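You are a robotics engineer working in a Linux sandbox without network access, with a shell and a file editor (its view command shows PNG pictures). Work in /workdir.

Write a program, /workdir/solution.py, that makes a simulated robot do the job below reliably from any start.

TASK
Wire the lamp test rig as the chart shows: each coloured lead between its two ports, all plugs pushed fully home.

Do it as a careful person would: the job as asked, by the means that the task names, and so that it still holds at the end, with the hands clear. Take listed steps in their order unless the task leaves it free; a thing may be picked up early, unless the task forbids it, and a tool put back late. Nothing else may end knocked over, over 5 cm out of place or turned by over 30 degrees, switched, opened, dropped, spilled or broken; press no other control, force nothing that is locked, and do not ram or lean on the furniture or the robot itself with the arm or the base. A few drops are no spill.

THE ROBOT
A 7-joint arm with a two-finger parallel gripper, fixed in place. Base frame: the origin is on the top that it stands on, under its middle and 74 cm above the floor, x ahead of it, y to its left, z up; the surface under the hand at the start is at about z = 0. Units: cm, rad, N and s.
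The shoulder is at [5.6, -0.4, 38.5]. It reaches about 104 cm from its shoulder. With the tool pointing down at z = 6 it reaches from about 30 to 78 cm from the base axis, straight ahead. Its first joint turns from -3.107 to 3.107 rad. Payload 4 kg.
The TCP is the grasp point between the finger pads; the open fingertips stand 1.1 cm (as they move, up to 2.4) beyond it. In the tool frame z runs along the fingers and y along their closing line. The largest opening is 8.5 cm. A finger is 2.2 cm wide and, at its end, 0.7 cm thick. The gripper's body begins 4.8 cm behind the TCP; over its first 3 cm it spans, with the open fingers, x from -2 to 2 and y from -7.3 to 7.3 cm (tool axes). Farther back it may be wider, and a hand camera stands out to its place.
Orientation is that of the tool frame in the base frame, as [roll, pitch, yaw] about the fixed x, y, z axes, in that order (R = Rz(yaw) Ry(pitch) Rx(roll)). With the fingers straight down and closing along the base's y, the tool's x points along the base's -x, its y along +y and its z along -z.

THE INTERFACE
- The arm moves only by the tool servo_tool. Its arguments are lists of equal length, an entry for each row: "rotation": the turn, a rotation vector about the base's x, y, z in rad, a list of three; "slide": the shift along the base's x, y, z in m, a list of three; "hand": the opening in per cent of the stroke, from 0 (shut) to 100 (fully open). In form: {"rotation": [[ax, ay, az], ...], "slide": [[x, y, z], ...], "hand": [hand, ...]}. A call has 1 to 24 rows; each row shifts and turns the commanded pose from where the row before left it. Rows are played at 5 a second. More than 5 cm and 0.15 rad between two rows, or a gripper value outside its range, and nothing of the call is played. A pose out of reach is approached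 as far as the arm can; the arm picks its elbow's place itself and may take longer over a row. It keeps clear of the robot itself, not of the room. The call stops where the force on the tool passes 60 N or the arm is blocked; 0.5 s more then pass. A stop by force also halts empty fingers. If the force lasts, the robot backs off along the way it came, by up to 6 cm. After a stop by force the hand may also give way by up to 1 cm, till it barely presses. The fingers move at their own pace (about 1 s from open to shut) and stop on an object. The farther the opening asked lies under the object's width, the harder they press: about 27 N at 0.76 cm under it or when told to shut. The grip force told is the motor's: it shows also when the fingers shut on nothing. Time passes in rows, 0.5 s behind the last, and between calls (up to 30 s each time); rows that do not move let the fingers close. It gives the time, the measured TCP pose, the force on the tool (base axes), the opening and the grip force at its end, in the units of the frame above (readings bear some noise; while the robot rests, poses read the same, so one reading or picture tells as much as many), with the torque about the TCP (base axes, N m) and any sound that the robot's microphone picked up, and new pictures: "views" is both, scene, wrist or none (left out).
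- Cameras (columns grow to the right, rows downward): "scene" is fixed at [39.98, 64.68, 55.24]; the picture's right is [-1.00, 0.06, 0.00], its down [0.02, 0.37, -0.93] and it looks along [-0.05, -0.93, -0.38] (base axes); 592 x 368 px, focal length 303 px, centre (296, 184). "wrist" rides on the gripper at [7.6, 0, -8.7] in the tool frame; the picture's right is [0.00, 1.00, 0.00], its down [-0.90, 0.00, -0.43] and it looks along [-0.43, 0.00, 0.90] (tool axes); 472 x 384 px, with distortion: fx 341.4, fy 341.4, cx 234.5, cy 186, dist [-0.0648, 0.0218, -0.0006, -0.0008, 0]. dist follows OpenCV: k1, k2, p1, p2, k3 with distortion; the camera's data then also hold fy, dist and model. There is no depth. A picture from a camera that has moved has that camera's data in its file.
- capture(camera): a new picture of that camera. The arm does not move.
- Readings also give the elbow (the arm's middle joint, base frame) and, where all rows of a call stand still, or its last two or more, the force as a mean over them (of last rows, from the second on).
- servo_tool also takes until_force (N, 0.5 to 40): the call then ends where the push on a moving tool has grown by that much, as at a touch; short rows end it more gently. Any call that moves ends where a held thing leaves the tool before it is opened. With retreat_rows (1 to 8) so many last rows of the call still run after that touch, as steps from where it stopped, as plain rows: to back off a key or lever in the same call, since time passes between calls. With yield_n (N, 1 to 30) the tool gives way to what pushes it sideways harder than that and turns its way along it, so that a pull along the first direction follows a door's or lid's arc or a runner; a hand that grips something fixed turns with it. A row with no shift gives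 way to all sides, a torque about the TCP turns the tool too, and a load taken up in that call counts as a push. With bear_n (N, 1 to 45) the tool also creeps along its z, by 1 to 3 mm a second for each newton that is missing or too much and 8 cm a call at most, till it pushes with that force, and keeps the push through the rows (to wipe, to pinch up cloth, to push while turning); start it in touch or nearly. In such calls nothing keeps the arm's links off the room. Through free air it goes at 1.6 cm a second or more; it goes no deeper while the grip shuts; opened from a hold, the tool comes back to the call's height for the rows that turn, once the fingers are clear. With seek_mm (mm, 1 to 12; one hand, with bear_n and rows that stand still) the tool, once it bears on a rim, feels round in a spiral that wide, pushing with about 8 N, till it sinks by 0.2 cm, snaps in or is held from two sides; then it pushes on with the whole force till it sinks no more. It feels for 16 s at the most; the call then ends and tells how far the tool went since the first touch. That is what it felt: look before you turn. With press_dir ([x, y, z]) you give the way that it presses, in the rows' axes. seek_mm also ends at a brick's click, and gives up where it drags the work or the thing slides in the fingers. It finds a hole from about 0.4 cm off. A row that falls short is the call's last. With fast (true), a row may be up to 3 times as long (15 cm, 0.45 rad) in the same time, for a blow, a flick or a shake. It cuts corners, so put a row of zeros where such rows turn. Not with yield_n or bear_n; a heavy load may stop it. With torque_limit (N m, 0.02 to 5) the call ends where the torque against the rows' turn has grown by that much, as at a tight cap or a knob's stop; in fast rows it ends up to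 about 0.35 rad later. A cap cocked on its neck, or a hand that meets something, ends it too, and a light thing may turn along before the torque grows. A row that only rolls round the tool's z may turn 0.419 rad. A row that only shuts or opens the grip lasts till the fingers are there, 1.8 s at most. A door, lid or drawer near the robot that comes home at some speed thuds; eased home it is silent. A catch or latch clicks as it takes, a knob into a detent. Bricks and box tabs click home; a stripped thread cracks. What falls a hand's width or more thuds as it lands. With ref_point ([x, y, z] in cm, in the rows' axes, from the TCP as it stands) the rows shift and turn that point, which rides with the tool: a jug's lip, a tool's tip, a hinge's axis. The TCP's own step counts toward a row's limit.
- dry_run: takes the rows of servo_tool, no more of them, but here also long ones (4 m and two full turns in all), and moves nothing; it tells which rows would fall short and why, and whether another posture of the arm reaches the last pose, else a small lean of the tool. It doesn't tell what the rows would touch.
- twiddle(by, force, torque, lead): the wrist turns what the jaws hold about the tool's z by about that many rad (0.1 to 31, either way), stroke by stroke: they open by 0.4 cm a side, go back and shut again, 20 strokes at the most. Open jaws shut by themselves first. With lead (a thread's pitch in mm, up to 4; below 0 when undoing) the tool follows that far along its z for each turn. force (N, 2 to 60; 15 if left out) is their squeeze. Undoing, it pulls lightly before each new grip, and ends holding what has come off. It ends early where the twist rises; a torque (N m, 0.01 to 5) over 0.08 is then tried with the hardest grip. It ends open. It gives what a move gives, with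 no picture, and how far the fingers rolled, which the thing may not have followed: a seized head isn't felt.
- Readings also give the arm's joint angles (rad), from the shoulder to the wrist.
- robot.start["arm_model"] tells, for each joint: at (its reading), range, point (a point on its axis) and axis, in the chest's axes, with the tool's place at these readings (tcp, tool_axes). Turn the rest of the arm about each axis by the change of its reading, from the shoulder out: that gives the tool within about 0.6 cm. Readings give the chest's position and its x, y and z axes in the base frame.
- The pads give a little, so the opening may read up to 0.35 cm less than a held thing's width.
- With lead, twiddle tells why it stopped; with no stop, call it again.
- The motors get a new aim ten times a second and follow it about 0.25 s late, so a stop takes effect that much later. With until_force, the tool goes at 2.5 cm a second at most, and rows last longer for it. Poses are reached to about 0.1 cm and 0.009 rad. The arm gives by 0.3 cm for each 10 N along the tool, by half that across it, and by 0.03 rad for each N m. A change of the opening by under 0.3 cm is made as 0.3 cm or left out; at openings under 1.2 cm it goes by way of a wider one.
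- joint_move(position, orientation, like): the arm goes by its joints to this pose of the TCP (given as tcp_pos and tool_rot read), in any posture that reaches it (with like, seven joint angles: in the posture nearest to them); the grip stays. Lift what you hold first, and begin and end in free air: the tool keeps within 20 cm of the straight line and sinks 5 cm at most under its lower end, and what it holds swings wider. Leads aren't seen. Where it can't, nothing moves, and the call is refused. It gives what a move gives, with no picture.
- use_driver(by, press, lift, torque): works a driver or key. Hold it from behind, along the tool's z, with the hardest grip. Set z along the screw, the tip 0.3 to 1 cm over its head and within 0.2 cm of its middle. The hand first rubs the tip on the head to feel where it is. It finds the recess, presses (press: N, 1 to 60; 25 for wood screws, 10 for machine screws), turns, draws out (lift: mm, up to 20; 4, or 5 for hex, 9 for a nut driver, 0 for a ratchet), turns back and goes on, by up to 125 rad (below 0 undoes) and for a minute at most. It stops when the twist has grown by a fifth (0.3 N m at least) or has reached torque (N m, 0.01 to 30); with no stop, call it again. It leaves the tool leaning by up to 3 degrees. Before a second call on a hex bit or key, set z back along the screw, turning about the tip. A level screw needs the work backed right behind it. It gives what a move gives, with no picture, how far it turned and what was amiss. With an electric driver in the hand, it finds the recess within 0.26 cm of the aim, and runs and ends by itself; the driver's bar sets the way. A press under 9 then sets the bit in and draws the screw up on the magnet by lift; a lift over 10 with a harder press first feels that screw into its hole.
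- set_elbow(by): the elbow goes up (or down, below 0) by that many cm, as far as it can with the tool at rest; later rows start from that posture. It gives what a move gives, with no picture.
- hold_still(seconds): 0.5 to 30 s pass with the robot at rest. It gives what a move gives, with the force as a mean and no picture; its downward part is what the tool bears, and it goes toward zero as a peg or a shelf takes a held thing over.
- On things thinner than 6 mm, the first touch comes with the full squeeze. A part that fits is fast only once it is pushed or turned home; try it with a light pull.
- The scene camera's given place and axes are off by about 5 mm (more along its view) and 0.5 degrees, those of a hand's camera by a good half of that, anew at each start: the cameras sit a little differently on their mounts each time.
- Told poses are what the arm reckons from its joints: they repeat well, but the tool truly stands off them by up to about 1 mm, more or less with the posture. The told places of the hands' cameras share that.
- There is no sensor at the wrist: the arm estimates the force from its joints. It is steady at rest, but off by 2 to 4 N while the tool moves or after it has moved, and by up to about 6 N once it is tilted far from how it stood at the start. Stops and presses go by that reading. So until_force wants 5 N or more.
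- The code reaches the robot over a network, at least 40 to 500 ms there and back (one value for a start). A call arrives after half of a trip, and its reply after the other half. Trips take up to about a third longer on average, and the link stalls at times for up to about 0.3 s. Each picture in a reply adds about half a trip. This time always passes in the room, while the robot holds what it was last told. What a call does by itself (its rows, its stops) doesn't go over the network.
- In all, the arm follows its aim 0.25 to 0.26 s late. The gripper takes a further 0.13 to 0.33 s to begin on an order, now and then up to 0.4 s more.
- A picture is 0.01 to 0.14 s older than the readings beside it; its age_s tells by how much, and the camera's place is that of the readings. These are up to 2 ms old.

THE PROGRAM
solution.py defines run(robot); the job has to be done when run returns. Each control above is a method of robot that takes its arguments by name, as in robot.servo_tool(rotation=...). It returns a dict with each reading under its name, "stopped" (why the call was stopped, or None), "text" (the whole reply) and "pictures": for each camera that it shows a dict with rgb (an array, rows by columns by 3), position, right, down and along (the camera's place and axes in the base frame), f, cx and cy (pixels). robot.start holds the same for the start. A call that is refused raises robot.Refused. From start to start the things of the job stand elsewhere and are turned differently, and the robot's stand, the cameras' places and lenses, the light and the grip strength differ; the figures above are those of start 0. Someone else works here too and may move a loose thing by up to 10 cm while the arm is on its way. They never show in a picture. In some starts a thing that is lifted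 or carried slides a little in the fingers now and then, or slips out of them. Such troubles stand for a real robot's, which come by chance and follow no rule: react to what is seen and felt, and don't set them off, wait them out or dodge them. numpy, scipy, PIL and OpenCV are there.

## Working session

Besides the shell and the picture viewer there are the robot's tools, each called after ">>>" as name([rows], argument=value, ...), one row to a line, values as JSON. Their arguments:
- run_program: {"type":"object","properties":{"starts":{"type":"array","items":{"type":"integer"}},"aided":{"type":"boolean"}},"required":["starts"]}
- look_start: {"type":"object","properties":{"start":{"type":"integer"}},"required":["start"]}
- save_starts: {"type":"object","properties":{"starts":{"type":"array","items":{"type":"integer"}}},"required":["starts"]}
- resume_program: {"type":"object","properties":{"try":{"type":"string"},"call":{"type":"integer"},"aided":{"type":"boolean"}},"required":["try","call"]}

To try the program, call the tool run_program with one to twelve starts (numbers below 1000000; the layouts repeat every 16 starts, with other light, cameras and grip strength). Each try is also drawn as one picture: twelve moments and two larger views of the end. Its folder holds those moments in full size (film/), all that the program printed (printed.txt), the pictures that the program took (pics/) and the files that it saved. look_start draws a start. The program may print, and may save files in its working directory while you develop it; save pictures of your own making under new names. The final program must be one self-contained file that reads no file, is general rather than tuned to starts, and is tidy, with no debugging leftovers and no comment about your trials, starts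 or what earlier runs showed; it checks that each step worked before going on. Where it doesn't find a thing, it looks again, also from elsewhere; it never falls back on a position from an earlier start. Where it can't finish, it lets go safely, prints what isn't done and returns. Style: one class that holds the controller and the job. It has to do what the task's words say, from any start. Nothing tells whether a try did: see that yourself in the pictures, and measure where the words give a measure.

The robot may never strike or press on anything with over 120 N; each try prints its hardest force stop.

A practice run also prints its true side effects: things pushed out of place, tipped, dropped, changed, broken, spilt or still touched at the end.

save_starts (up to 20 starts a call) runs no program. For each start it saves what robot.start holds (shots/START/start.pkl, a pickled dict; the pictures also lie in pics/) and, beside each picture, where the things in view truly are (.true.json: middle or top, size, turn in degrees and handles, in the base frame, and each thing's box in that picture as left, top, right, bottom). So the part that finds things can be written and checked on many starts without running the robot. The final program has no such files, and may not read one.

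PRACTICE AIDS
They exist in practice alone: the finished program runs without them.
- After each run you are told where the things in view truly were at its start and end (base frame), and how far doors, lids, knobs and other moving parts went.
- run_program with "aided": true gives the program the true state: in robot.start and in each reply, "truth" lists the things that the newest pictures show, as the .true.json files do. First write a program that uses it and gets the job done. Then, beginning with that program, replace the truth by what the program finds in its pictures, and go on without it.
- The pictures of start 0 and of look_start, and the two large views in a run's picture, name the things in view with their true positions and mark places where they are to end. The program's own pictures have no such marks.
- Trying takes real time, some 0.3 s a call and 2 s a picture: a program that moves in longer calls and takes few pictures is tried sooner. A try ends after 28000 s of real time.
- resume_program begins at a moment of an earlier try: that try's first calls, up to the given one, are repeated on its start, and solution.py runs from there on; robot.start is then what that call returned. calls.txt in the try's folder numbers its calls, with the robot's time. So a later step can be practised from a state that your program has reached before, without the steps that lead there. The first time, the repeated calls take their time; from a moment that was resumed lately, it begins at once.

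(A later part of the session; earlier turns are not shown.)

```bash
cd /workdir; cat > solution.py <<'EOF'
import numpy as np, os, time, sys
from scipy.spatial.transform import Rotation as Rot

def tool(yaw, tilt=0.0):
    x=np.array([np.cos(yaw),np.sin(yaw),0]); z=np.array([0,0,-1.]); y=np.cross(z,x)
    return np.c_[x,y,z]@Rot.from_rotvec([0,-tilt,0]).as_matrix()

class C:
    def __init__(s,r): s.r=r; s.last=r.start; s.hand=100
    @property
    def p(s): return np.array(s.last['tcp_pos'])
    @property
    def R(s): return Rot.from_euler('xyz',s.last['tool_rot']).as_matrix()
    def move(s,p,R=None,hand=None,step=4.,views='none',**k):
        if hand is not None: s.hand=hand
        d=np.array(p)-s.p; rv=np.zeros(3) if R is None else Rot.from_matrix(R@s.R.T).as_rotvec()
        n=max(1,int(np.ceil(max(np.linalg.norm(d)/step,np.linalg.norm(rv)/0.14))))
        s.last=s.r.servo_tool(rotation=[list(rv/n)]*n,slide=[list(d/n/100)]*n,hand=[s.hand]*n,views=views,**k)
        print(s.last['text'])
        return s.last
def run(robot):
    print(os.getcwd(), dir(robot), sys.version)
    c=C(robot)
    c.move([45,-29,38])
    c.last=robot.joint_move(position=[58,-15,35],orientation=list(Rot.from_matrix(tool(0)).as_euler('xyz')),like=[-0.3,0.6,0,1.3,0,1.2,0.3])
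    print(c.last['text'])
    c.move([58,-15,35],tool(0),views='both')
    c.move([58,-15,25],tool(0,0.5),views='both')
    c.move([58,-15,15],tool(0,0.3),views='both')
    c.move([58,-15,8],tool(0,0.0),views='both')
    c.move([52,-15,7],tool(0,0.0),views='both',hand=20)
    c.move([52,-28,7],tool(0,0.0),views='both',hand=20)
    c.move([52,-2,7],tool(0,0.0),views='both',hand=20)
    c.move([54,-2,5],tool(0,0.5),views='both',hand=100)
    c.move([54,-15,5],tool(0,0.5),views='both',hand=100)
    c.move([54,-28,5],tool(0,0.5),views='both',hand=100)
    c.move([54,-15,40],tool(0,0.0),views='both',hand=100)
EOF
```

```text
(no output)
```

>>> run_program(starts=[0], aided=true)

```text
start 0: the program ran to its end; ended at 32 s after 13 calls; force stops 0; side effects: none; picture: runs/003_start0/film.png
truly, at the start (base frame, cm): red test lead middle [59.0, -14.2, 0.3]; red banana plug middle [59.0, -32.4, 0.7], turned 12.0 degrees; red banana plug middle [59.0, 3.9, 0.7], turned 6.0 degrees; yellow test lead middle [51.0, -17.0, 0.3]; yellow banana plug middle [50.5, 1.1, 0.7], turned -32.0 degrees; green test lead middle [66.1, -13.1, 0.3]; green banana plug middle [66.5, -31.2, 0.7], turned -21.0 degrees; green banana plug middle [65.8, 5.0, 0.7], turned -51.0 degrees; blue test lead middle [55.5, -16.8, 0.3]; blue banana plug middle [55.6, -34.9, 0.7], turned -168.0 degrees; blue banana plug middle [55.4, 1.3, 0.7], turned -170.0 degrees; black test lead middle [64.1, -19.9, 0.3]; black banana plug middle [63.9, -38.0, 0.7], turned -23.0 degrees; black banana plug middle [64.2, -1.7, 0.7], turned -52.0 degrees; wiring chart middle [24.9, -17.9, 15.4], turned 95.0 degrees; address label middle [40.5, -52.5, 7.5], turned 90.0 degrees
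truly, at the end (base frame, cm): red test lead middle [59.0, -14.2, 0.3]; red banana plug middle [59.0, -32.4, 0.7], turned 12.0 degrees; red banana plug middle [59.0, 3.9, 0.7], turned 6.0 degrees; yellow test lead middle [51.0, -17.0, 0.3]; yellow banana plug middle [51.5, -35.2, 0.7], turned -169.0 degrees; yellow banana plug middle [50.5, 1.1, 0.7], turned -32.0 degrees; green test lead middle [66.1, -13.1, 0.3]; green banana plug middle [66.5, -31.2, 0.7], turned -21.0 degrees; green banana plug middle [65.8, 5.0, 0.7], turned -51.0 degrees; blue test lead middle [55.5, -16.8, 0.3]; blue banana plug middle [55.6, -34.9, 0.7], turned -168.0 degrees; blue banana plug middle [55.4, 1.3, 0.7], turned -170.0 degrees; black test lead middle [64.1, -19.9, 0.3]; black banana plug middle [63.9, -38.0, 0.7], turned -23.0 degrees; black banana plug middle [64.2, -1.7, 0.7], turned -52.0 degrees; wiring chart middle [24.9, -17.9, 15.4], turned 95.0 degrees
1.0, 0.0], [0.0, 0.0, 1.0]]
t: 20.8
tcp_pos: [51.98, -28.05, 6.91]
tool_rot: [-3.138, -0.003, 0.0]
force: [-0.6, 0.9, -0.8]
torque: [-0.24, 0.05, 0.0]
grip_width: 1.68
grip_force: 0.1
joint angles: [-0.585, 0.962, -0.056, 1.517, 0.068, 0.663, 0.501]
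elbow: [34.5, -19.5, 62.58]
joints allow a turn about the tool's z of: [4.363, -3.316]
chest position: [-0.02, 0.03, 38.47]
chest axes: [[1.0, 0.0, 0.0], [0.0, 1.0, 0.0], [0.0, 0.0, 1.0]]
t: 23.2
tcp_pos: [51.98, -1.98, 7.05]
tool_rot: [3.136, 0.0, 0.003]
force: [-0.9, -0.3, -0.1]
torque: [-0.03, -0.18, -0.14]
grip_width: 1.68
grip_force: 0.1
joint angles: [-0.033, 0.857, 0.014, 1.815, -0.012, 0.471, 0.058]
elbow: [37.78, -1.6, 66.02]
joints allow a turn about the tool's z of: [4.014, -4.014]
chest position: [-0.02, 0.03, 38.47]
chest axes: [[1.0, 0.0, 0.0], [0.0, 1.0, 0.0], [0.0, 0.0, 1.0]]
t: 25.1
tcp_pos: [54.03, -2.02, 5.07]
tool_rot: [-3.135, 0.497, 0.007]
force: [-0.7, 1.7, 0.7]
torque: [-0.35, -0.15, 0.07]
grip_width: 8.52
grip_force: 0.1
joint angles: [-0.021, 1.213, 0.033, 1.087, -0.016, 1.34, 0.052]
elbow: [45.41, -1.39, 53.2]
joints allow a turn about the tool's z of: [3.665, -3.491]
chest position: [-0.02, 0.03, 38.47]
chest axes: [[1.0, 0.0, 0.0], [0.0, 1.0, 0.0], [0.0, 0.0, 1.0]]
t: 26.9
tcp_pos: [54.04, -15.02, 4.9]
tool_rot: [-3.14, 0.508, -0.003]
force: [-0.1, 1.1, -0.7]
torque: [-0.2, 0.09, -0.06]
grip_width: 8.52
grip_force: 0.0
joint angles: [-0.208, 1.26, 0.073, 0.972, 0.045, 1.403, 0.225]
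elbow: [45.09, -8.8, 51.3]
joints allow a turn about the tool's z of: [3.665, -3.316]
chest position: [-0.02, 0.03, 38.47]
chest axes: [[1.0, -0.0001, 0.0], [0.0001, 1.0, 0.0], [0.0, 0.0, 1.0]]
t: 28.9
tcp_pos: [53.95, -28.0, 5.01]
tool_rot: [3.135, 0.499, -0.002]
force: [0.2, 0.3, 0.3]
torque: [-0.21, 0.06, -0.16]
grip_width: 8.52
grip_force: 0.0
joint angles: [-0.386, 1.358, 0.112, 0.717, 0.099, 1.522, 0.407]
elbow: [43.89, -16.0, 47.3]
joints allow a turn about the tool's z of: [3.84, -2.793]
chest position: [-0.02, 0.03, 38.47]
chest axes: [[1.0, -0.0001, 0.0], [0.0001, 1.0, 0.0], [0.0, 0.0, 1.0]]
t: 32.1
tcp_pos: [53.94, -14.99, 40.0]
tool_rot: [-3.141, 0.0, 0.0]
force: [-1.2, 0.3, -1.3]
torque: [-0.16, -0.14, -0.22]
grip_width: 8.52
grip_force: 0.1
joint angles: [-0.298, 0.473, 0.012, 1.257, -0.007, 1.412, 0.312]
elbow: [24.19, -6.19, 75.89]
joints allow a turn about the tool's z of: [4.189, -3.491]
chest position: [-0.02, 0.03, 38.47]
chest axes: [[1.0, 0.0, 0.0], [0.0, 1.0, 0.0], [0.0, 0.0, 1.0]]
```

```bash
cd /workdir; ls runs/003_start0 runs/003_start0/pics; head -20 runs/003_start0/printed.txt; cat runs/003_start0/calls.txt | cut -c1-200
cat > mont.py <<'EOF'
import sys,cv2,numpy as np,glob,os
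def mont(files,out,cols=3,scale=1.0,labels=None):
    ims=[]
    for i,f in enumerate(files):
        m=cv2.imread(f) if isinstance(f,str) else f.copy()
        if scale!=1: m=cv2.resize(m,None,fx=scale,fy=scale,interpolation=cv2.INTER_CUBIC if scale>1 else cv2.INTER_AREA)
        lab=labels[i] if labels else (os.path.basename(f)[:-4] if isinstance(f,str) else str(i))
        cv2.putText(m,lab,(4,14),0,0.5,(0,0,0),3); cv2.putText(m,lab,(4,14),0,0.5,(0,255,255),1)
        ims.append(m)
    h=max(m.shape[0] for m in ims); w=max(m.shape[1] for m in ims)
    rows=(len(ims)+cols-1)//cols
    M=np.zeros((rows*h,cols*w,3),np.uint8)
    for i,m in enumerate(ims): M[i//cols*h:i//cols*h+m.shape[0],i%cols*w:i%cols*w+m.shape[1]]=m
    cv2.imwrite(out,M)
if __name__=='__main__':
    mont(sys.argv[4:],sys.argv[1],int(sys.argv[2]),float(sys.argv[3]))
EOF
python3 mont.py v/a.png 4 1 runs/003_start0/pics/*wrist.png
```

```text
runs/003_start0:
calls.txt
film
film.png
pics
printed.txt
solution.py

runs/003_start0/pics:
000_scene.json
000_scene.png
000_wrist.json
000_wrist.png
004_scene.json
004_scene.png
004_wrist.json
004_wrist.png
005_scene.json
005_scene.png
005_wrist.json
005_wrist.png
006_scene.json
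006_scene.png
006_wrist.json
006_wrist.png
007_scene.json
007_scene.png
007_wrist.json
007_wrist.png
008_scene.json
008_scene.png
008_wrist.json
008_wrist.png
009_scene.json
009_scene.png
009_wrist.json
009_wrist.png
010_scene.json
010_scene.png
010_wrist.json
010_wrist.png
011_scene.json
011_scene.png
011_wrist.json
011_wrist.png
012_scene.json
012_scene.png
012_wrist.json
012_wrist.png
013_scene.json
013_scene.png
013_wrist.json
013_wrist.png
014_scene.json
014_scene.png
014_wrist.json
014_wrist.png
/workdir/runs/003_start0 ['Refused', '__class__', '__delattr__', '__dict__', '__dir__', '__doc__', '__eq__', '__firstlineno__', '__format__', '__ge__', '__getattr__', '__getattribute__', '__getstate__', '__gt__', '__hash__', '__init__', '__init_subclass__', '__le__', '__lt__', '__module__', '__ne__', '__new__', '__reduce__', '__reduce_ex__', '__repr__', '__setattr__', '__sizeof__', '__static_attributes__', '__str__', '__subclasshook__', '__weakref__', '_answer', '_n', 'start'] 3.13.15 (main, Aug  5 2026, 12:25:43) [GCC 15.3.0]
t: 1.6
tcp_pos: [44.98, -28.9, 37.99]
tool_rot: [3.141, -0.003, 3.141]
force: [0.1, -0.2, -0.7]
torque: [-0.07, 0.03, -0.02]
grip_width: 8.52
grip_force: 0.1
joint angles: [-0.6, 0.443, 0.063, 1.37, -0.024, 1.332, -2.48]
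elbow: [20.6, -10.7, 76.5]
joints allow a turn about the tool's z of: [0.698, -6.283]
chest position: [-0.02, 0.03, 38.47]
chest axes: [[1.0, 0.0, 0.0], [0.0, 1.0, 0.0], [0.0, 0.0, 1.0]]
t: 10.6
tcp_pos: [58.03, -15.0, 35.01]
tool_rot: [3.138, 0.002, -0.003]
force: [-0.5, -0.1, 0.0]
torque: [-0.06, -0.01, -0.06]
grip_width: 8.52
grip_force: 0.0
1 1.6 s servo_tool
2 10.6 s joint_move
3 11.5 s servo_tool
4 13.4 s servo_tool
5 15.2 s servo_tool
6 17.0 s servo_tool
7 19.0 s servo_tool
8 20.8 s servo_tool
9 23.2 s servo_tool
10 25.1 s servo_tool
11 26.9 s servo_tool
12 28.9 s servo_tool
13 32.1 s servo_tool
```

View /workdir/v/a.png

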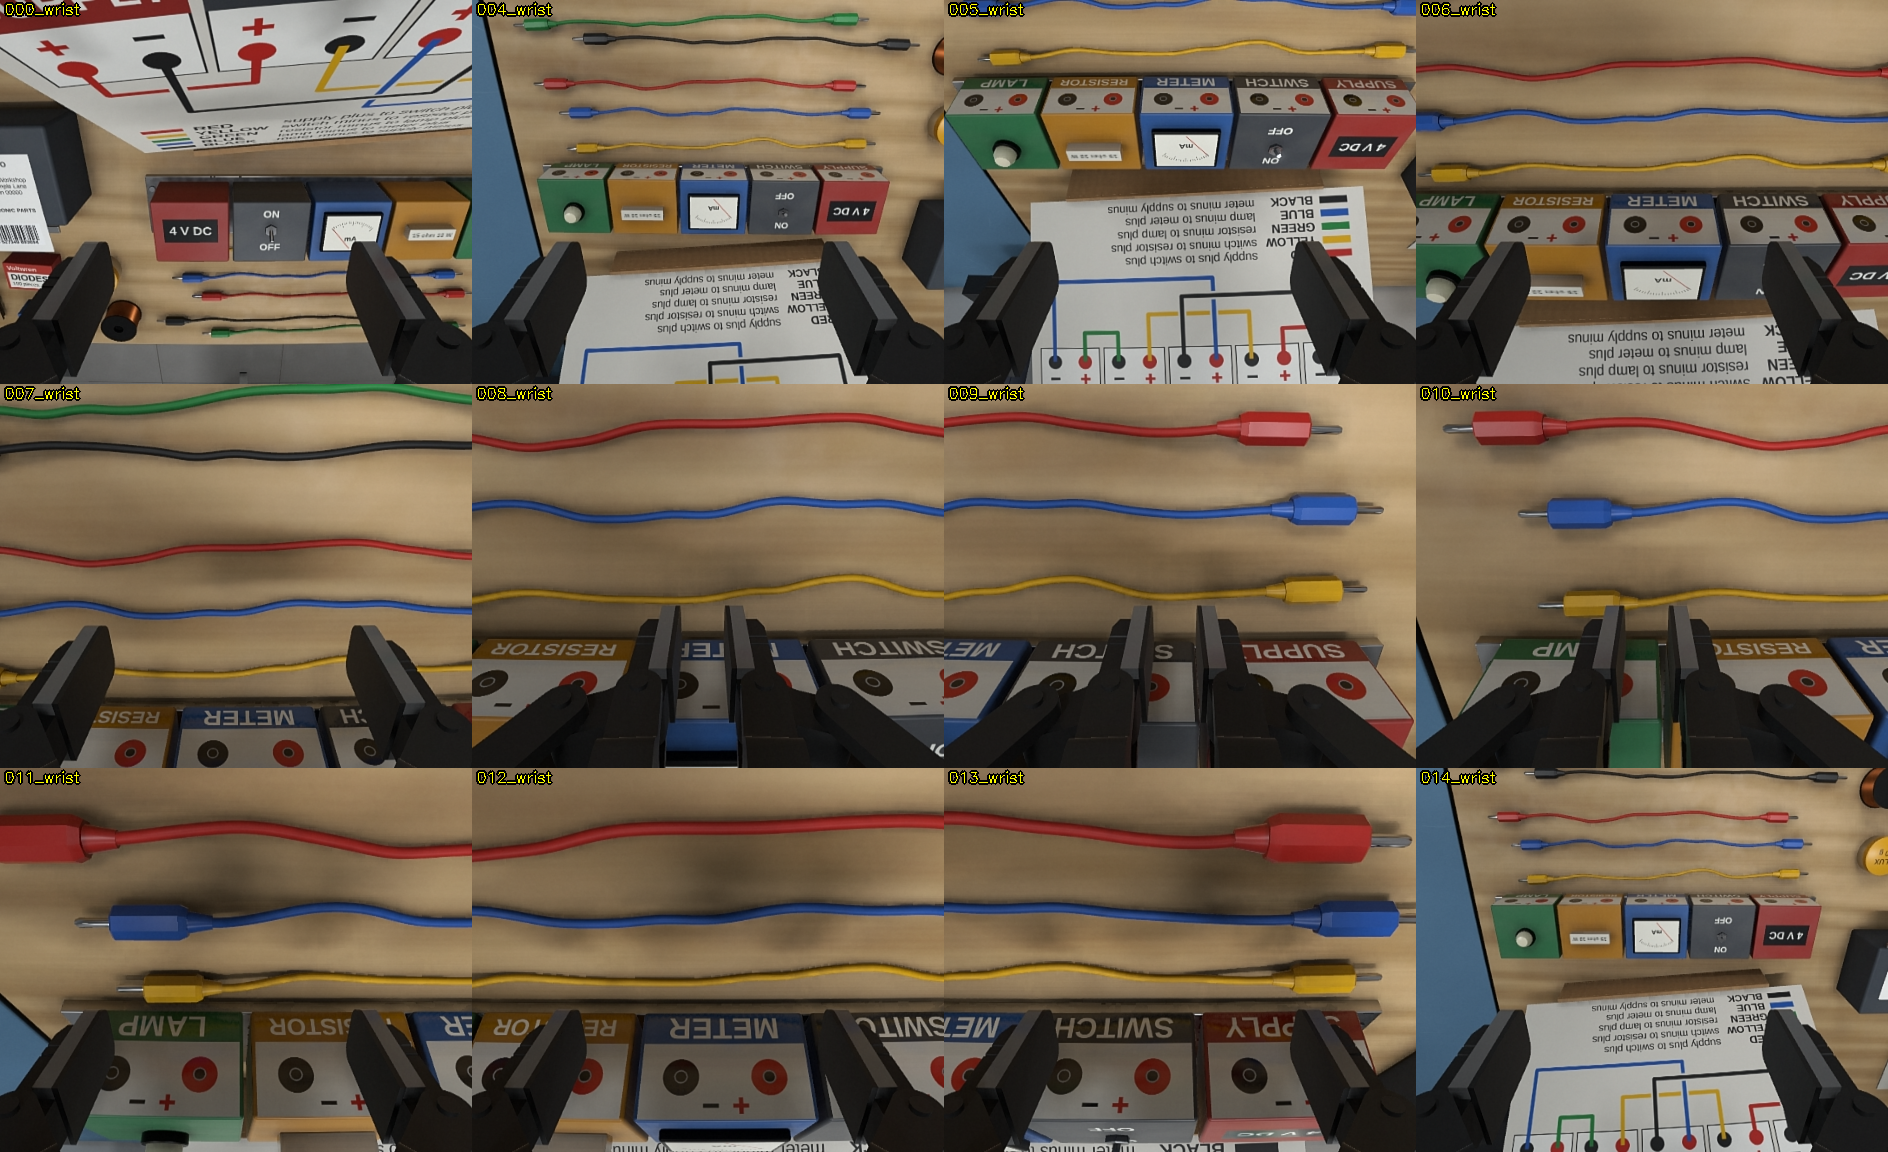

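View /workdir/runs/003_start0/film.png

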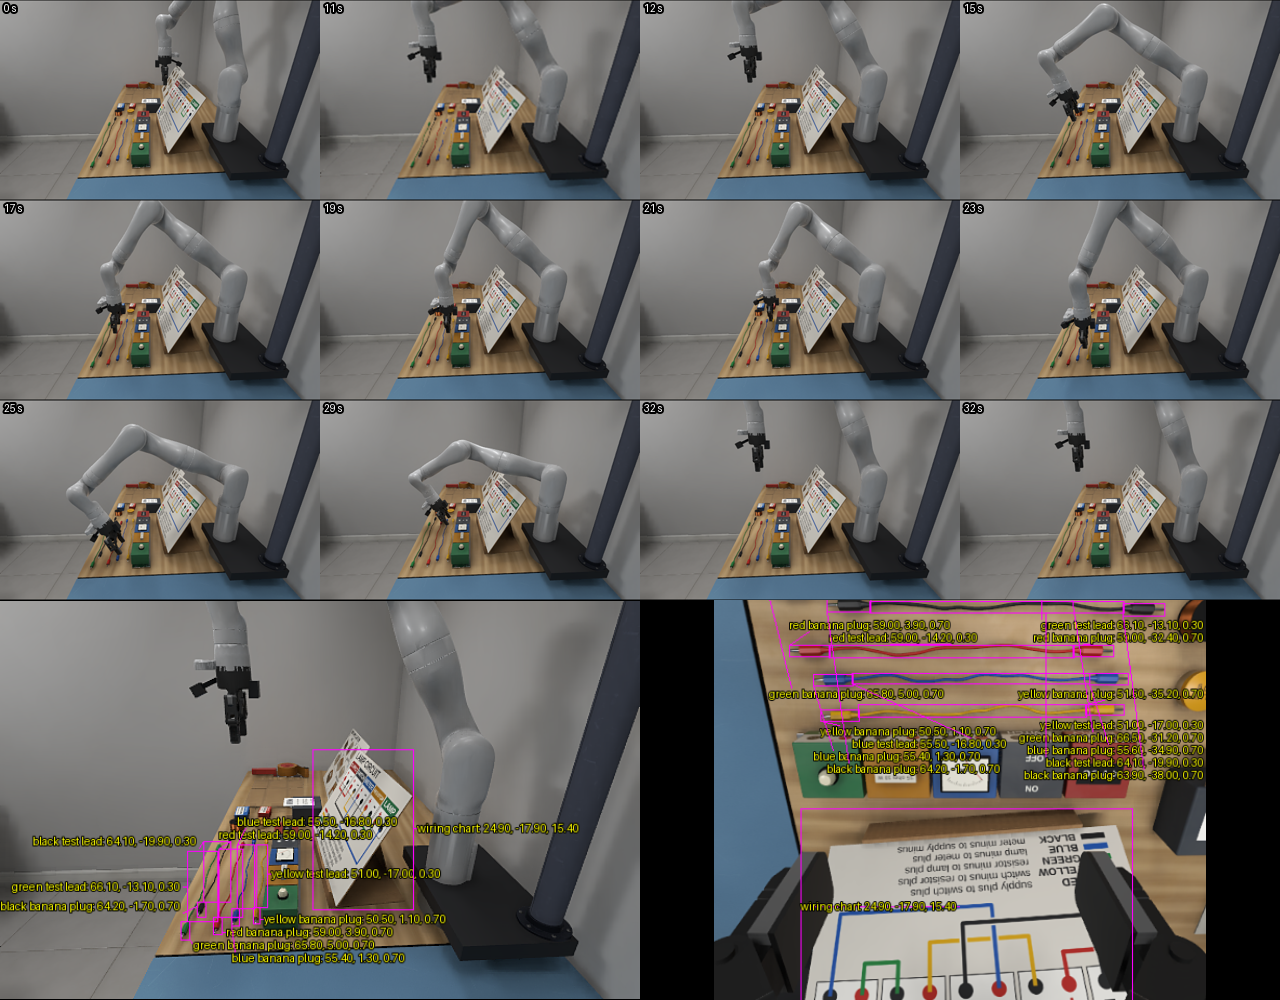

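```bash
cd /workdir; python3 -c "
import cv2,numpy as np
from mont import mont
a=cv2.imread('runs/003_start0/pics/008_scene.png')[130:290,180:340]
b=cv2.imread('runs/003_start0/pics/014_scene.png')[20:180,170:330]
c=cv2.imread('shots/13/pics/000_scene.png')[0:200,190:390]
a=cv2.resize(a,(640,640),interpolation=cv2.INTER_CUBIC);b=cv2.resize(b,(640,640),interpolation=cv2.INTER_CUBIC);c=cv2.resize(c,(640,640),interpolation=cv2.INTER_CUBIC)
g=lambda m:(255*(m/255.)**0.6).astype(np.uint8)
mont([g(a),g(b),g(c)],'v/a.png')
mont(['runs/003_start0/pics/012_wrist.png','runs/003_start0/pics/005_wrist.png'],'v/b.png',2,2)
"
```

```text
(no output)
```

View /workdir/v/a.png

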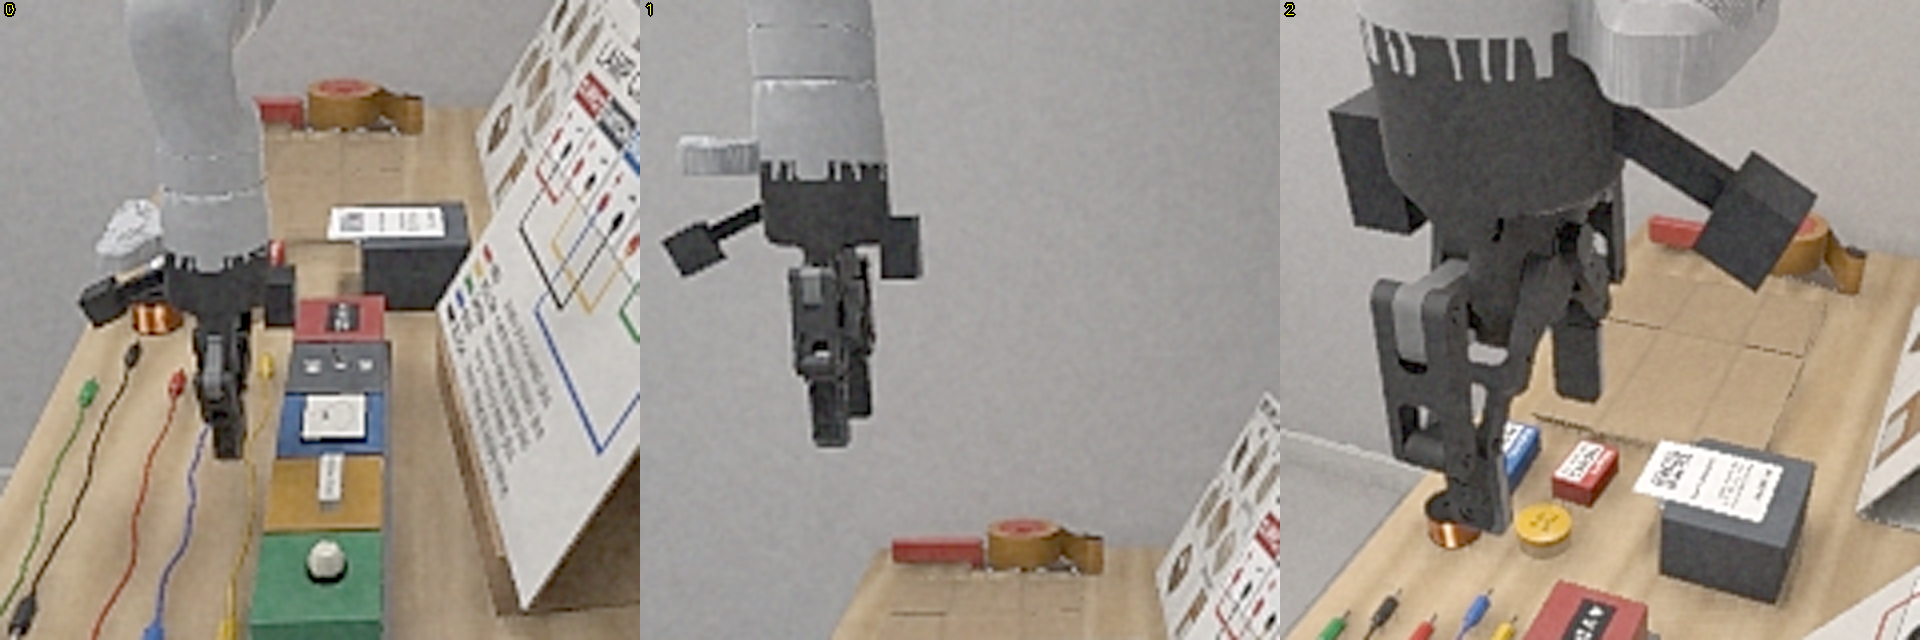

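View /workdir/v/b.png

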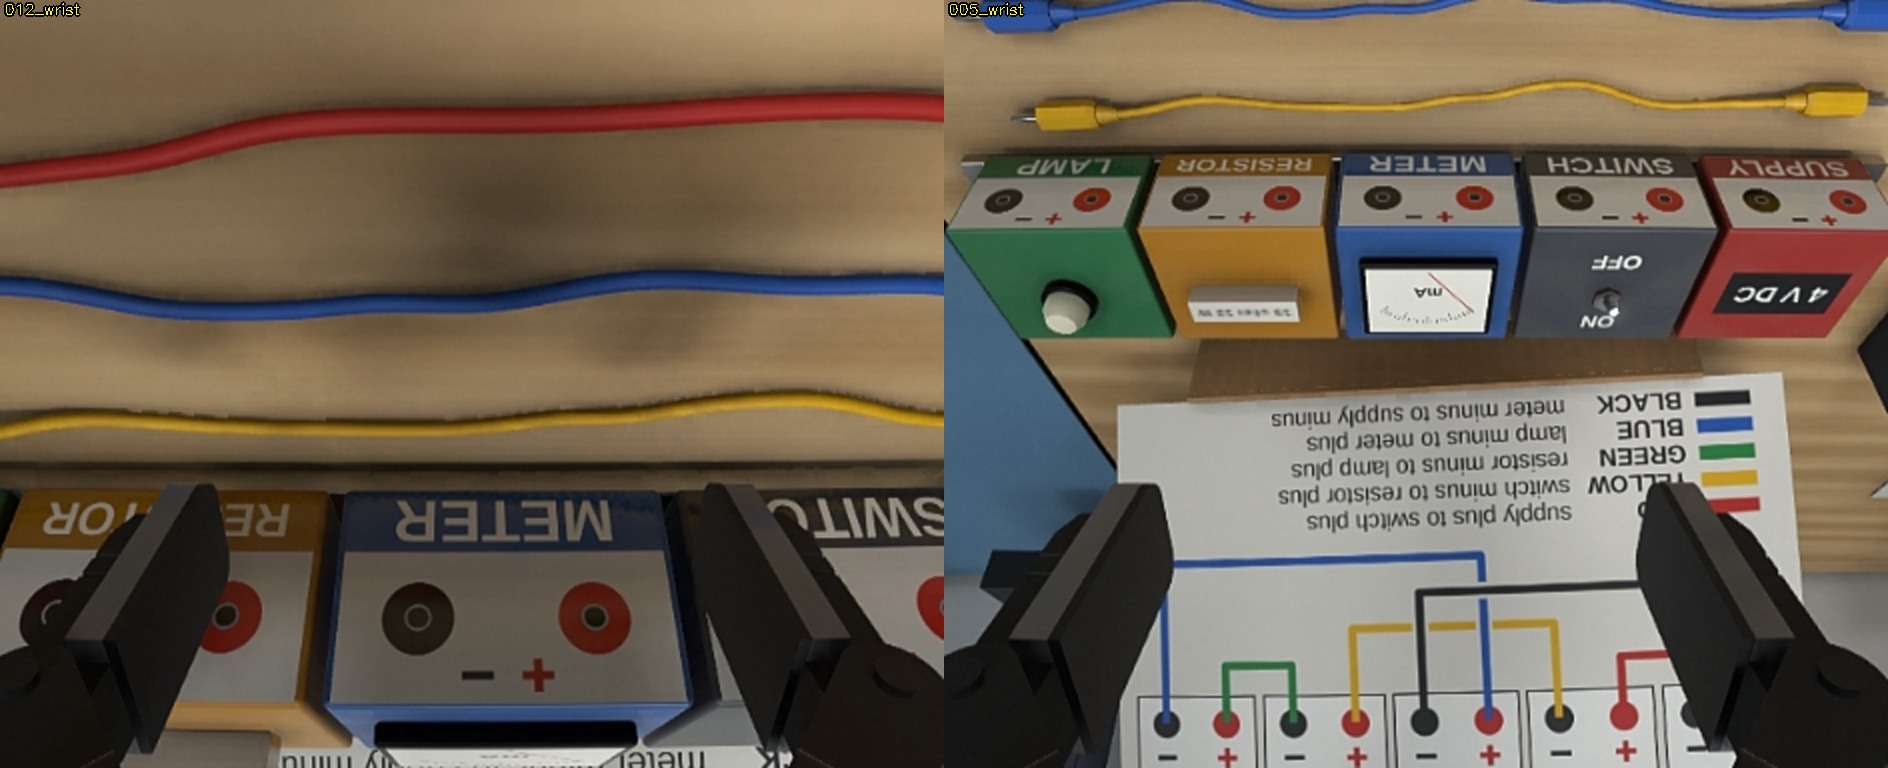

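```bash
cd /workdir; cat > geo.py <<'EOF'
import json,cv2,numpy as np
class Cam:
    def __init__(s,d,rgb=None):
        s.p=np.array(d['position'],float); s.R=np.array([d['right'],d['down'],d['along']],float)
        s.K=np.array([[d['f'],0,d['cx']],[0,d.get('fy',d['f']),d['cy']],[0,0,1.]]); s.D=np.array(d.get('dist',np.zeros(5)),float)
        s.rgb=rgb if rgb is not None else d.get('rgb')
    def proj(s,P):
        P=np.asarray(P,float); q=(P-s.p)@s.R.T; x=q[...,0]/q[...,2]; y=q[...,1]/q[...,2]
        k1,k2,p1,p2,k3=s.D; r=x*x+y*y; g=1+k1*r+k2*r*r+k3*r**3
        return np.stack([s.K[0,0]*(x*g+2*p1*x*y+p2*(r+2*x*x))+s.K[0,2], s.K[1,1]*(y*g+p1*(r+2*y*y)+2*p2*x*y)+s.K[1,2]],-1)
    def ray(s,uv):
        uv=np.asarray(uv,float); n=cv2.undistortPoints(uv.reshape(-1,1,2),s.K,s.D).reshape(-1,2)
        d=np.c_[n,np.ones(len(n))]@s.R; d/=np.linalg.norm(d,axis=1,keepdims=True); return d.reshape(uv.shape[:-1]+(3,))
    def plane(s,uv,z):
        d=s.ray(uv); return s.p+d*((z-s.p[2])/d[...,2])[...,None]
def load(f):
    f=f.replace('.png',''); return Cam(json.load(open(f+'.json')),cv2.imread(f+'.png')[:,:,::-1].copy())
def tri(cams,uvs):
    A=np.zeros((3,3));b=np.zeros(3)
    for c,uv in zip(cams,uvs):
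        d=c.ray(uv); M=np.eye(3)-np.outer(d,d); A+=M; b+=M@c.p
    P=np.linalg.solve(A,b); return P,[np.round(c.proj(P)-uv,1) for c,uv in zip(cams,uvs)]
def rect(c,o,u,v,nu,nv,res):
    a,b=np.meshgrid(np.arange(nu)*res,np.arange(nv)*res)
    P=np.array(o)+a[...,None]*np.array(u)+b[...,None]*np.array(v)
    m=c.proj(P).astype(np.float32); return cv2.remap(c.rgb,m[...,0],m[...,1],cv2.INTER_CUBIC)
EOF
python3 -c "
from geo import *
L=lambda i:load(f'runs/003_start0/pics/{i:03d}_wrist')
np.set_printoptions(precision=2,suppress=True)
print('meter-',tri([L(12),L(5),L(7)],[(418/2,617/2),((1382-944)/2,197/2),(212,752-384)]))
print('meter+',tri([L(12),L(5),L(7)],[(594/2,617/2),((1474-944)/2,197/2),(288,752-384)]))
print('lamp-',tri([L(11),L(5)],[(110,1072-768),((1003-944)/2,200/2)]))
print('lamp+',tri([L(11),L(5)],[(199,1074-768),((1092-944)/2,199/2)]))
print('sup-',tri([L(13),L(5)],[(1249-944,1076-768),((1761-944)/2,200/2)]))
print('sw+',tri([L(13),L(5)],[(1152-944,1076-768),((1664-944)/2,199/2)]))
print('meter top l',tri([L(12),L(5)],[(327/2,705/2),((1336-944)/2,228/2)]))
print('meter top r',tri([L(12),L(5)],[(691/2,705/2),((1523-944)/2,228/2)]))
print('lamp',tri([L(4),L(5),L(14)],[(573-472,213),((1066-944)/2,313/2),(1524-1416,938-768)]))
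"
```

```text
meter- (array([ 48.31, -13.68,   4.27]), [array([-1.3, -0.5]), array([ 0.5, -0.3]), array([0.2, 1. ])])
meter+ (array([ 48.36, -17.89,   4.3 ]), [array([-0.9, -0.3]), array([ 0.6, -0.3]), array([-0.3,  0.7])])
lamp- (array([48.26,  4.05,  4.26]), [array([ 0.1, -0.1]), array([-0.1,  0. ])])
lamp+ (array([48.31, -0.25,  4.31]), [array([-0.3,  0.2]), array([ 0.2, -0.1])])
sup- (array([ 48.35, -31.26,   4.37]), [array([-1. , -0.6]), array([0.5, 0.2])])
sw+ (array([ 48.29, -26.67,   4.32]), [array([-0.6, -0.5]), array([0.3, 0.2])])
meter top l (array([ 48.16, -11.7 ,   6.23]), [array([-1.3, -0.1]), array([0.6, 0.1])])
meter top r (array([ 48.24, -19.92,   6.27]), [array([-0.6,  0.1]), array([ 0.3, -0.1])])
lamp (array([44.21,  1.65,  7.68]), [array([-0.4,  0.4]), array([-0.3, -0.2]), array([ 0.5, -0.2])])
```

```bash
cd /workdir; python3 -c "
from geo import *
from mont import mont
L=lambda i:load(f'runs/003_start0/pics/{i:03d}_wrist')
ims=[]
for i,y0 in [(9,-38),(13,-38),(10,-1),(11,-1)]:
    m=rect(L(i),[48,y0,0.65],[0,1,0],[1,0,0],900,1300,0.01)[:,:,::-1].copy()
    for k in range(10): cv2.line(m,(k*100,0),(k*100,1300),(255,255,255),1); cv2.putText(m,str(y0+k),(k*100+3,60),0,1,(255,255,255),2)
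    for k in range(14): cv2.line(m,(0,k*100),(900,k*100),(255,255,255),1); cv2.putText(m,str(48+k),(3,k*100),0,1,(255,255,255),2)
    ims.append(m)
mont(ims,'v/a.png',4,0.52)
ims=[]
for i in [5,11,12,13]:
    m=rect(L(i),[48.3,-39,7.5],[0,1,0],[0,0,-1],1880,320,0.025)[:,:,::-1].copy()
    ims.append(m)
mont(ims,'v/b.png',1,1)
"
```

```text
(no output)
```

View /workdir/v/a.png

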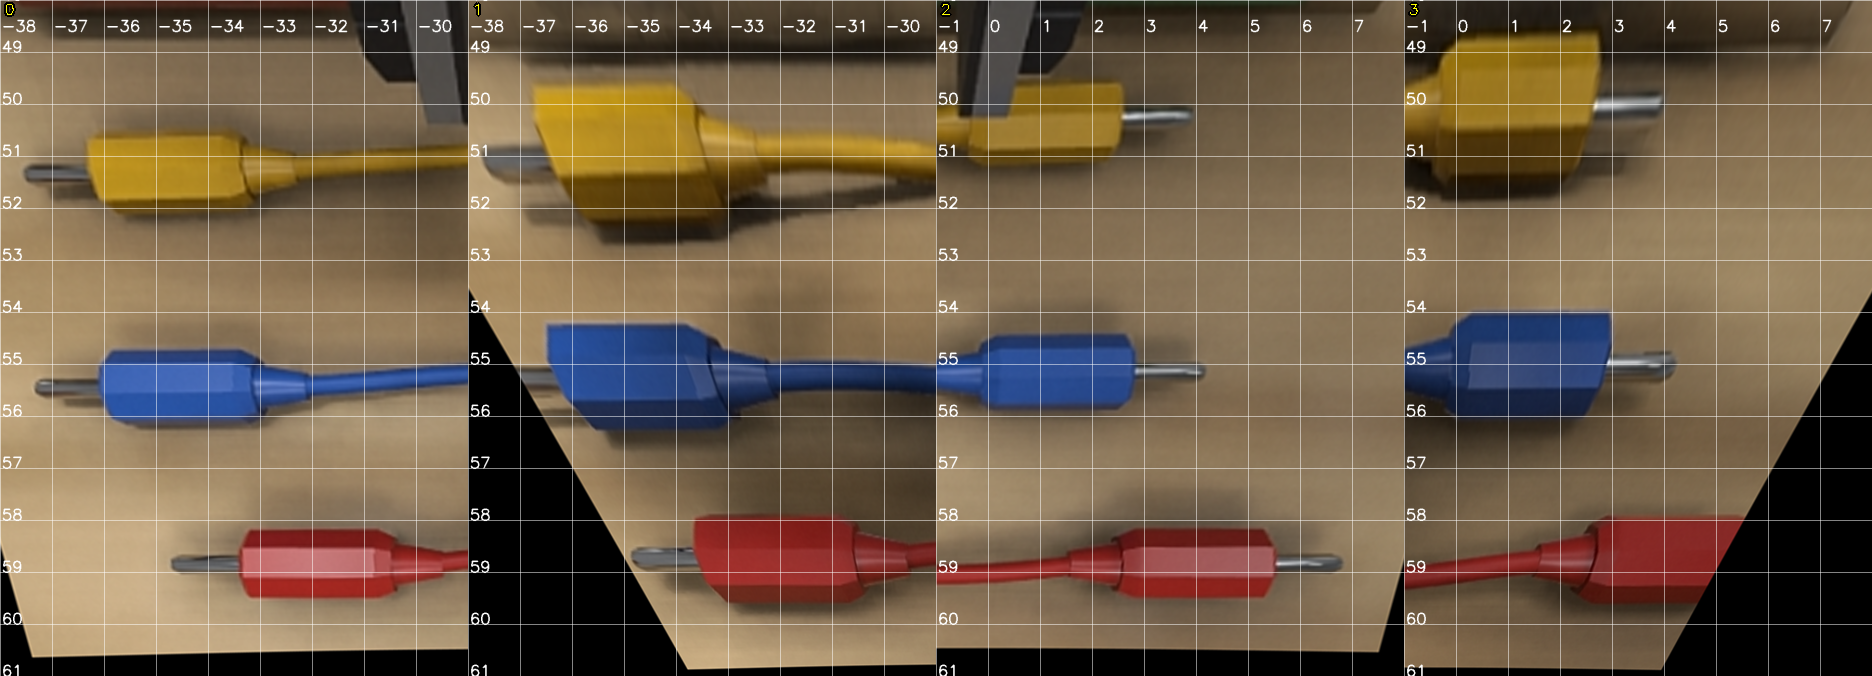

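View /workdir/v/b.png

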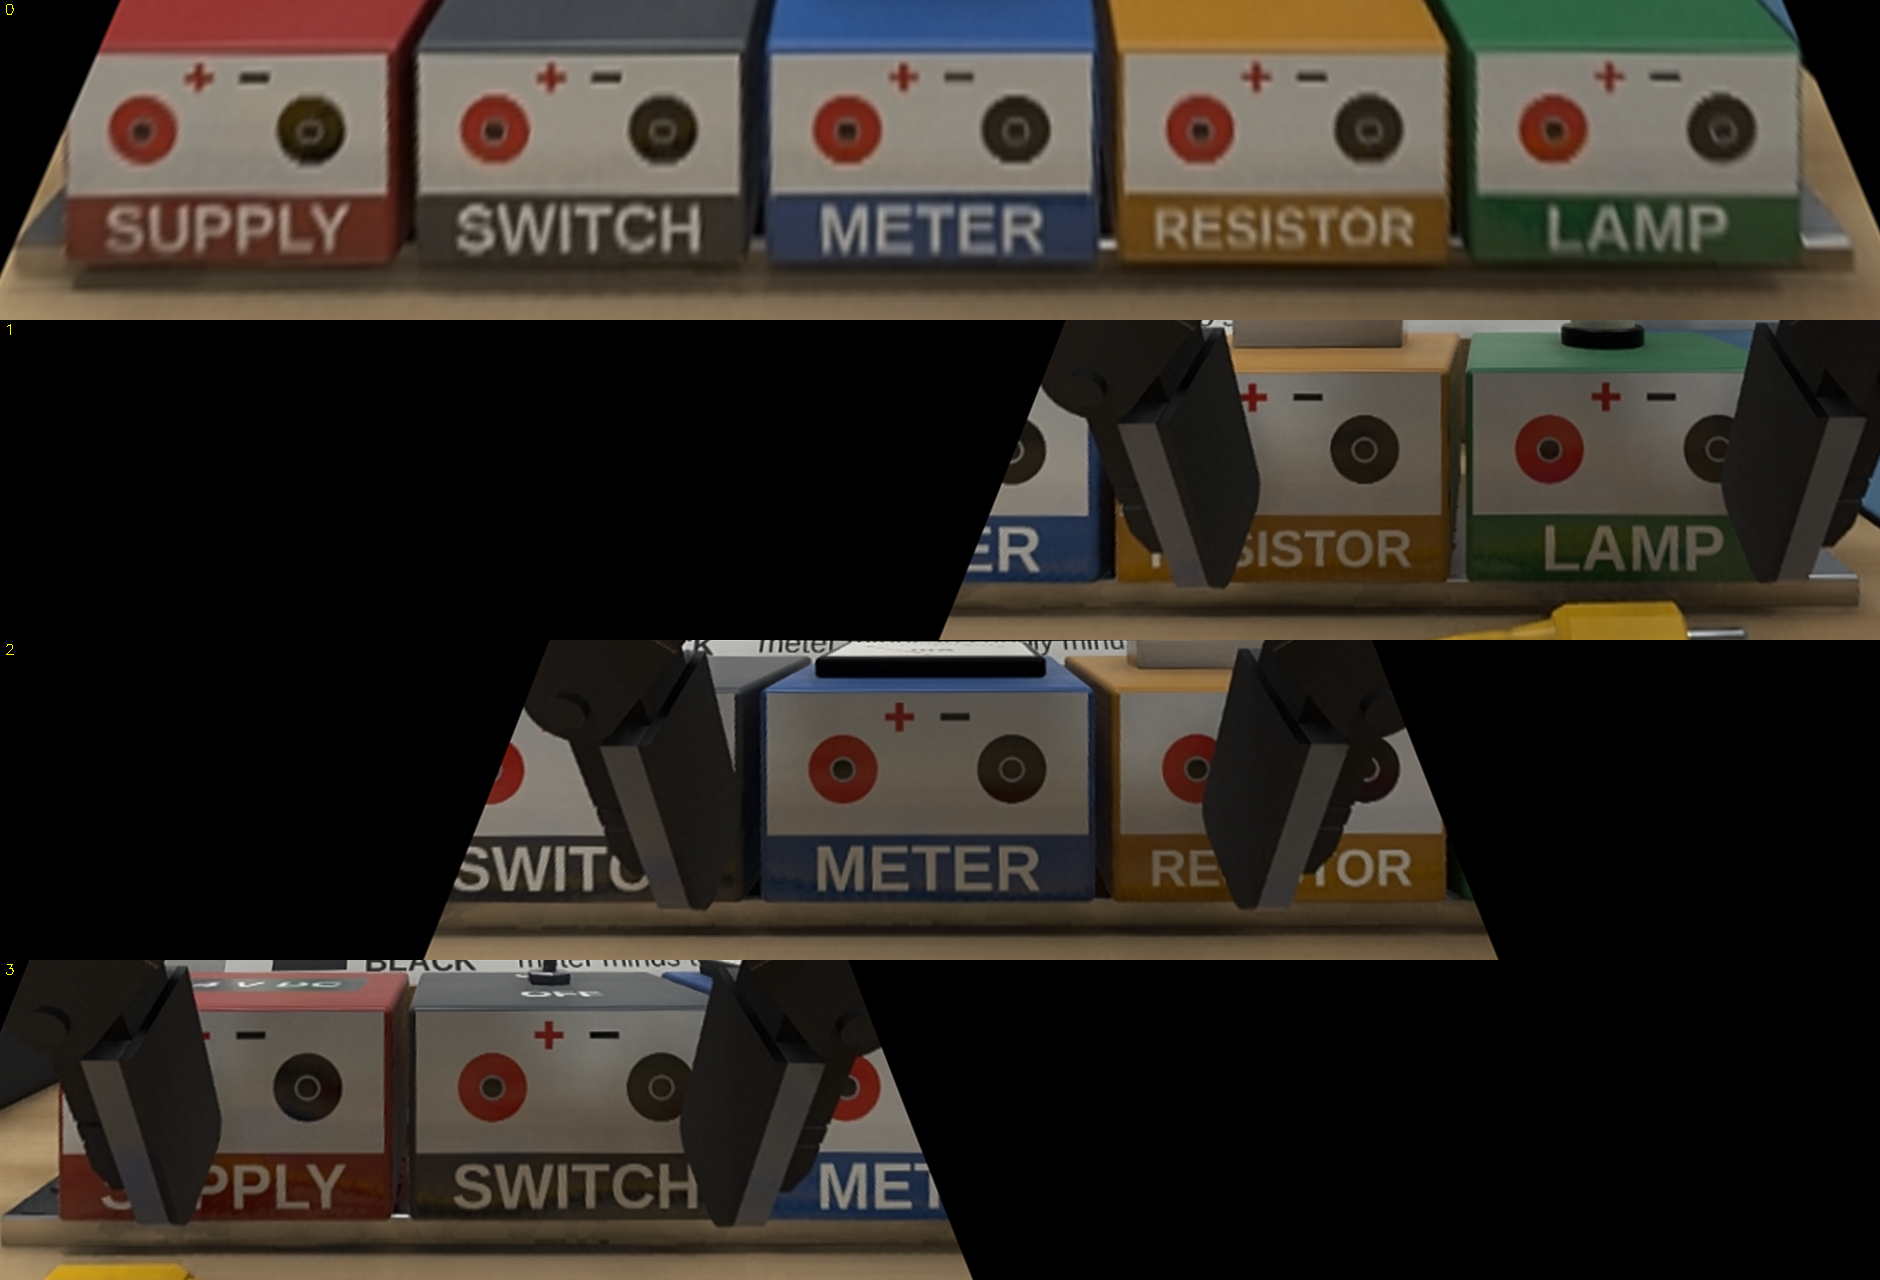

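```bash
cd /workdir; cat > base_dev.py <<'EOF'
import numpy as np, os, time, sys
from scipy.spatial.transform import Rotation as Rot
np.set_printoptions(precision=2,suppress=True)
def tool(yaw, tilt=0.0, roll=0.0):
    x=np.array([np.cos(yaw),np.sin(yaw),0]); z=np.array([0,0,-1.]); y=np.cross(z,x)
    return np.c_[x,y,z]@Rot.from_rotvec([roll,0,0]).as_matrix()@Rot.from_rotvec([0,-tilt,0]).as_matrix()

class C:
    def __init__(s,r): s.r=r; s.last=r.start; s.hand=100
    @property
    def p(s): return np.array(s.last['tcp_pos'])
    @property
    def R(s): return Rot.from_euler('xyz',s.last['tool_rot']).as_matrix()
    def show(s,tag=''):
        l=s.last; print(tag,'t',l['t'],l['tcp_pos'],l['tool_rot'],'F',l['force'],'w',l['grip_width'],l['grip_force'],'stop',l['stopped'],[x for x in l['text'].split('\n') if x.split(':')[0] not in ('t','tcp_pos','tool_rot','force','torque','grip_width','grip_force','joint angles','elbow','chest position','chest axes',"joints allow a turn about the tool's z of")])
    def move(s,p,R=None,hand=None,step=4.,views='none',tag='',still=0,**k):
        if hand is not None: s.hand=hand
        d=np.array(p)-s.p; rv=np.zeros(3) if R is None else Rot.from_matrix(R@s.R.T).as_rotvec()
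        n=max(1,int(np.ceil(max(np.linalg.norm(d)/step,np.linalg.norm(rv)/0.14))))
        s.last=s.r.servo_tool(rotation=[list(rv/n)]*n+[[0,0,0]]*still,slide=[list(d/n/100)]*n+[[0,0,0]]*still,hand=[s.hand]*(n+still),views=views,**k)
        s.show(tag)
        return s.last
    def grip(s,hand,n=2,views='none',tag='grip',**k):
        s.hand=hand
        s.last=s.r.servo_tool(rotation=[[0,0,0]]*n,slide=[[0,0,0]]*n,hand=[hand]*n,views=views,**k); s.show(tag)
EOF
cat base_dev.py > solution.py; cat >> solution.py <<'EOF'
def run(robot):
    c=C(robot)
    c.move([45,-29,38])
    c.last=robot.joint_move(position=[58,-15,35],orientation=list(Rot.from_matrix(tool(0)).as_euler('xyz')),like=[-0.3,0.6,0,1.3,0,1.2,0.3])
    for (P,yaw,port) in [((55.6,-34.6),np.pi/2,-17.89),((55.4,1.0),-np.pi/2,4.05),((59,3.6),-np.pi/2,-26.67),((59,-32.1),np.pi/2,-35.5)]:
        c.move([*P,9],tool(yaw),hand=30,views='wrist')
        c.move([*P,3.5],tool(yaw),views='wrist')
        c.move([*P,2.6],tool(yaw),step=0.5,until_force=8,views='wrist',tag='down')
        c.grip(0,views='wrist')
        z=c.p[2]
        c.move([*P,9],tool(yaw),views='wrist',tag='lift')
        c.move([54,port,9],tool(0),views='both')
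        h=4.35+z-0.65
        c.move([52.2,port,h],tool(0),views='wrist',tag='pre')
        c.move([52.2,port,h],tool(0),tag='pre')
        c.move([49.5,port,h],tool(0),step=0.2,until_force=8,views='wrist',tag='touch')
        c.move([49.5,port,h],tool(0),step=0.2,until_force=25,views='wrist',tag='push')
        c.grip(0)
        c.grip(30,views='wrist')
        c.move(c.p+[0,0,6],views='wrist')
        c.move([60,-15,35],tool(0),hand=100,views='both')
EOF
```

```text
(no output)
```

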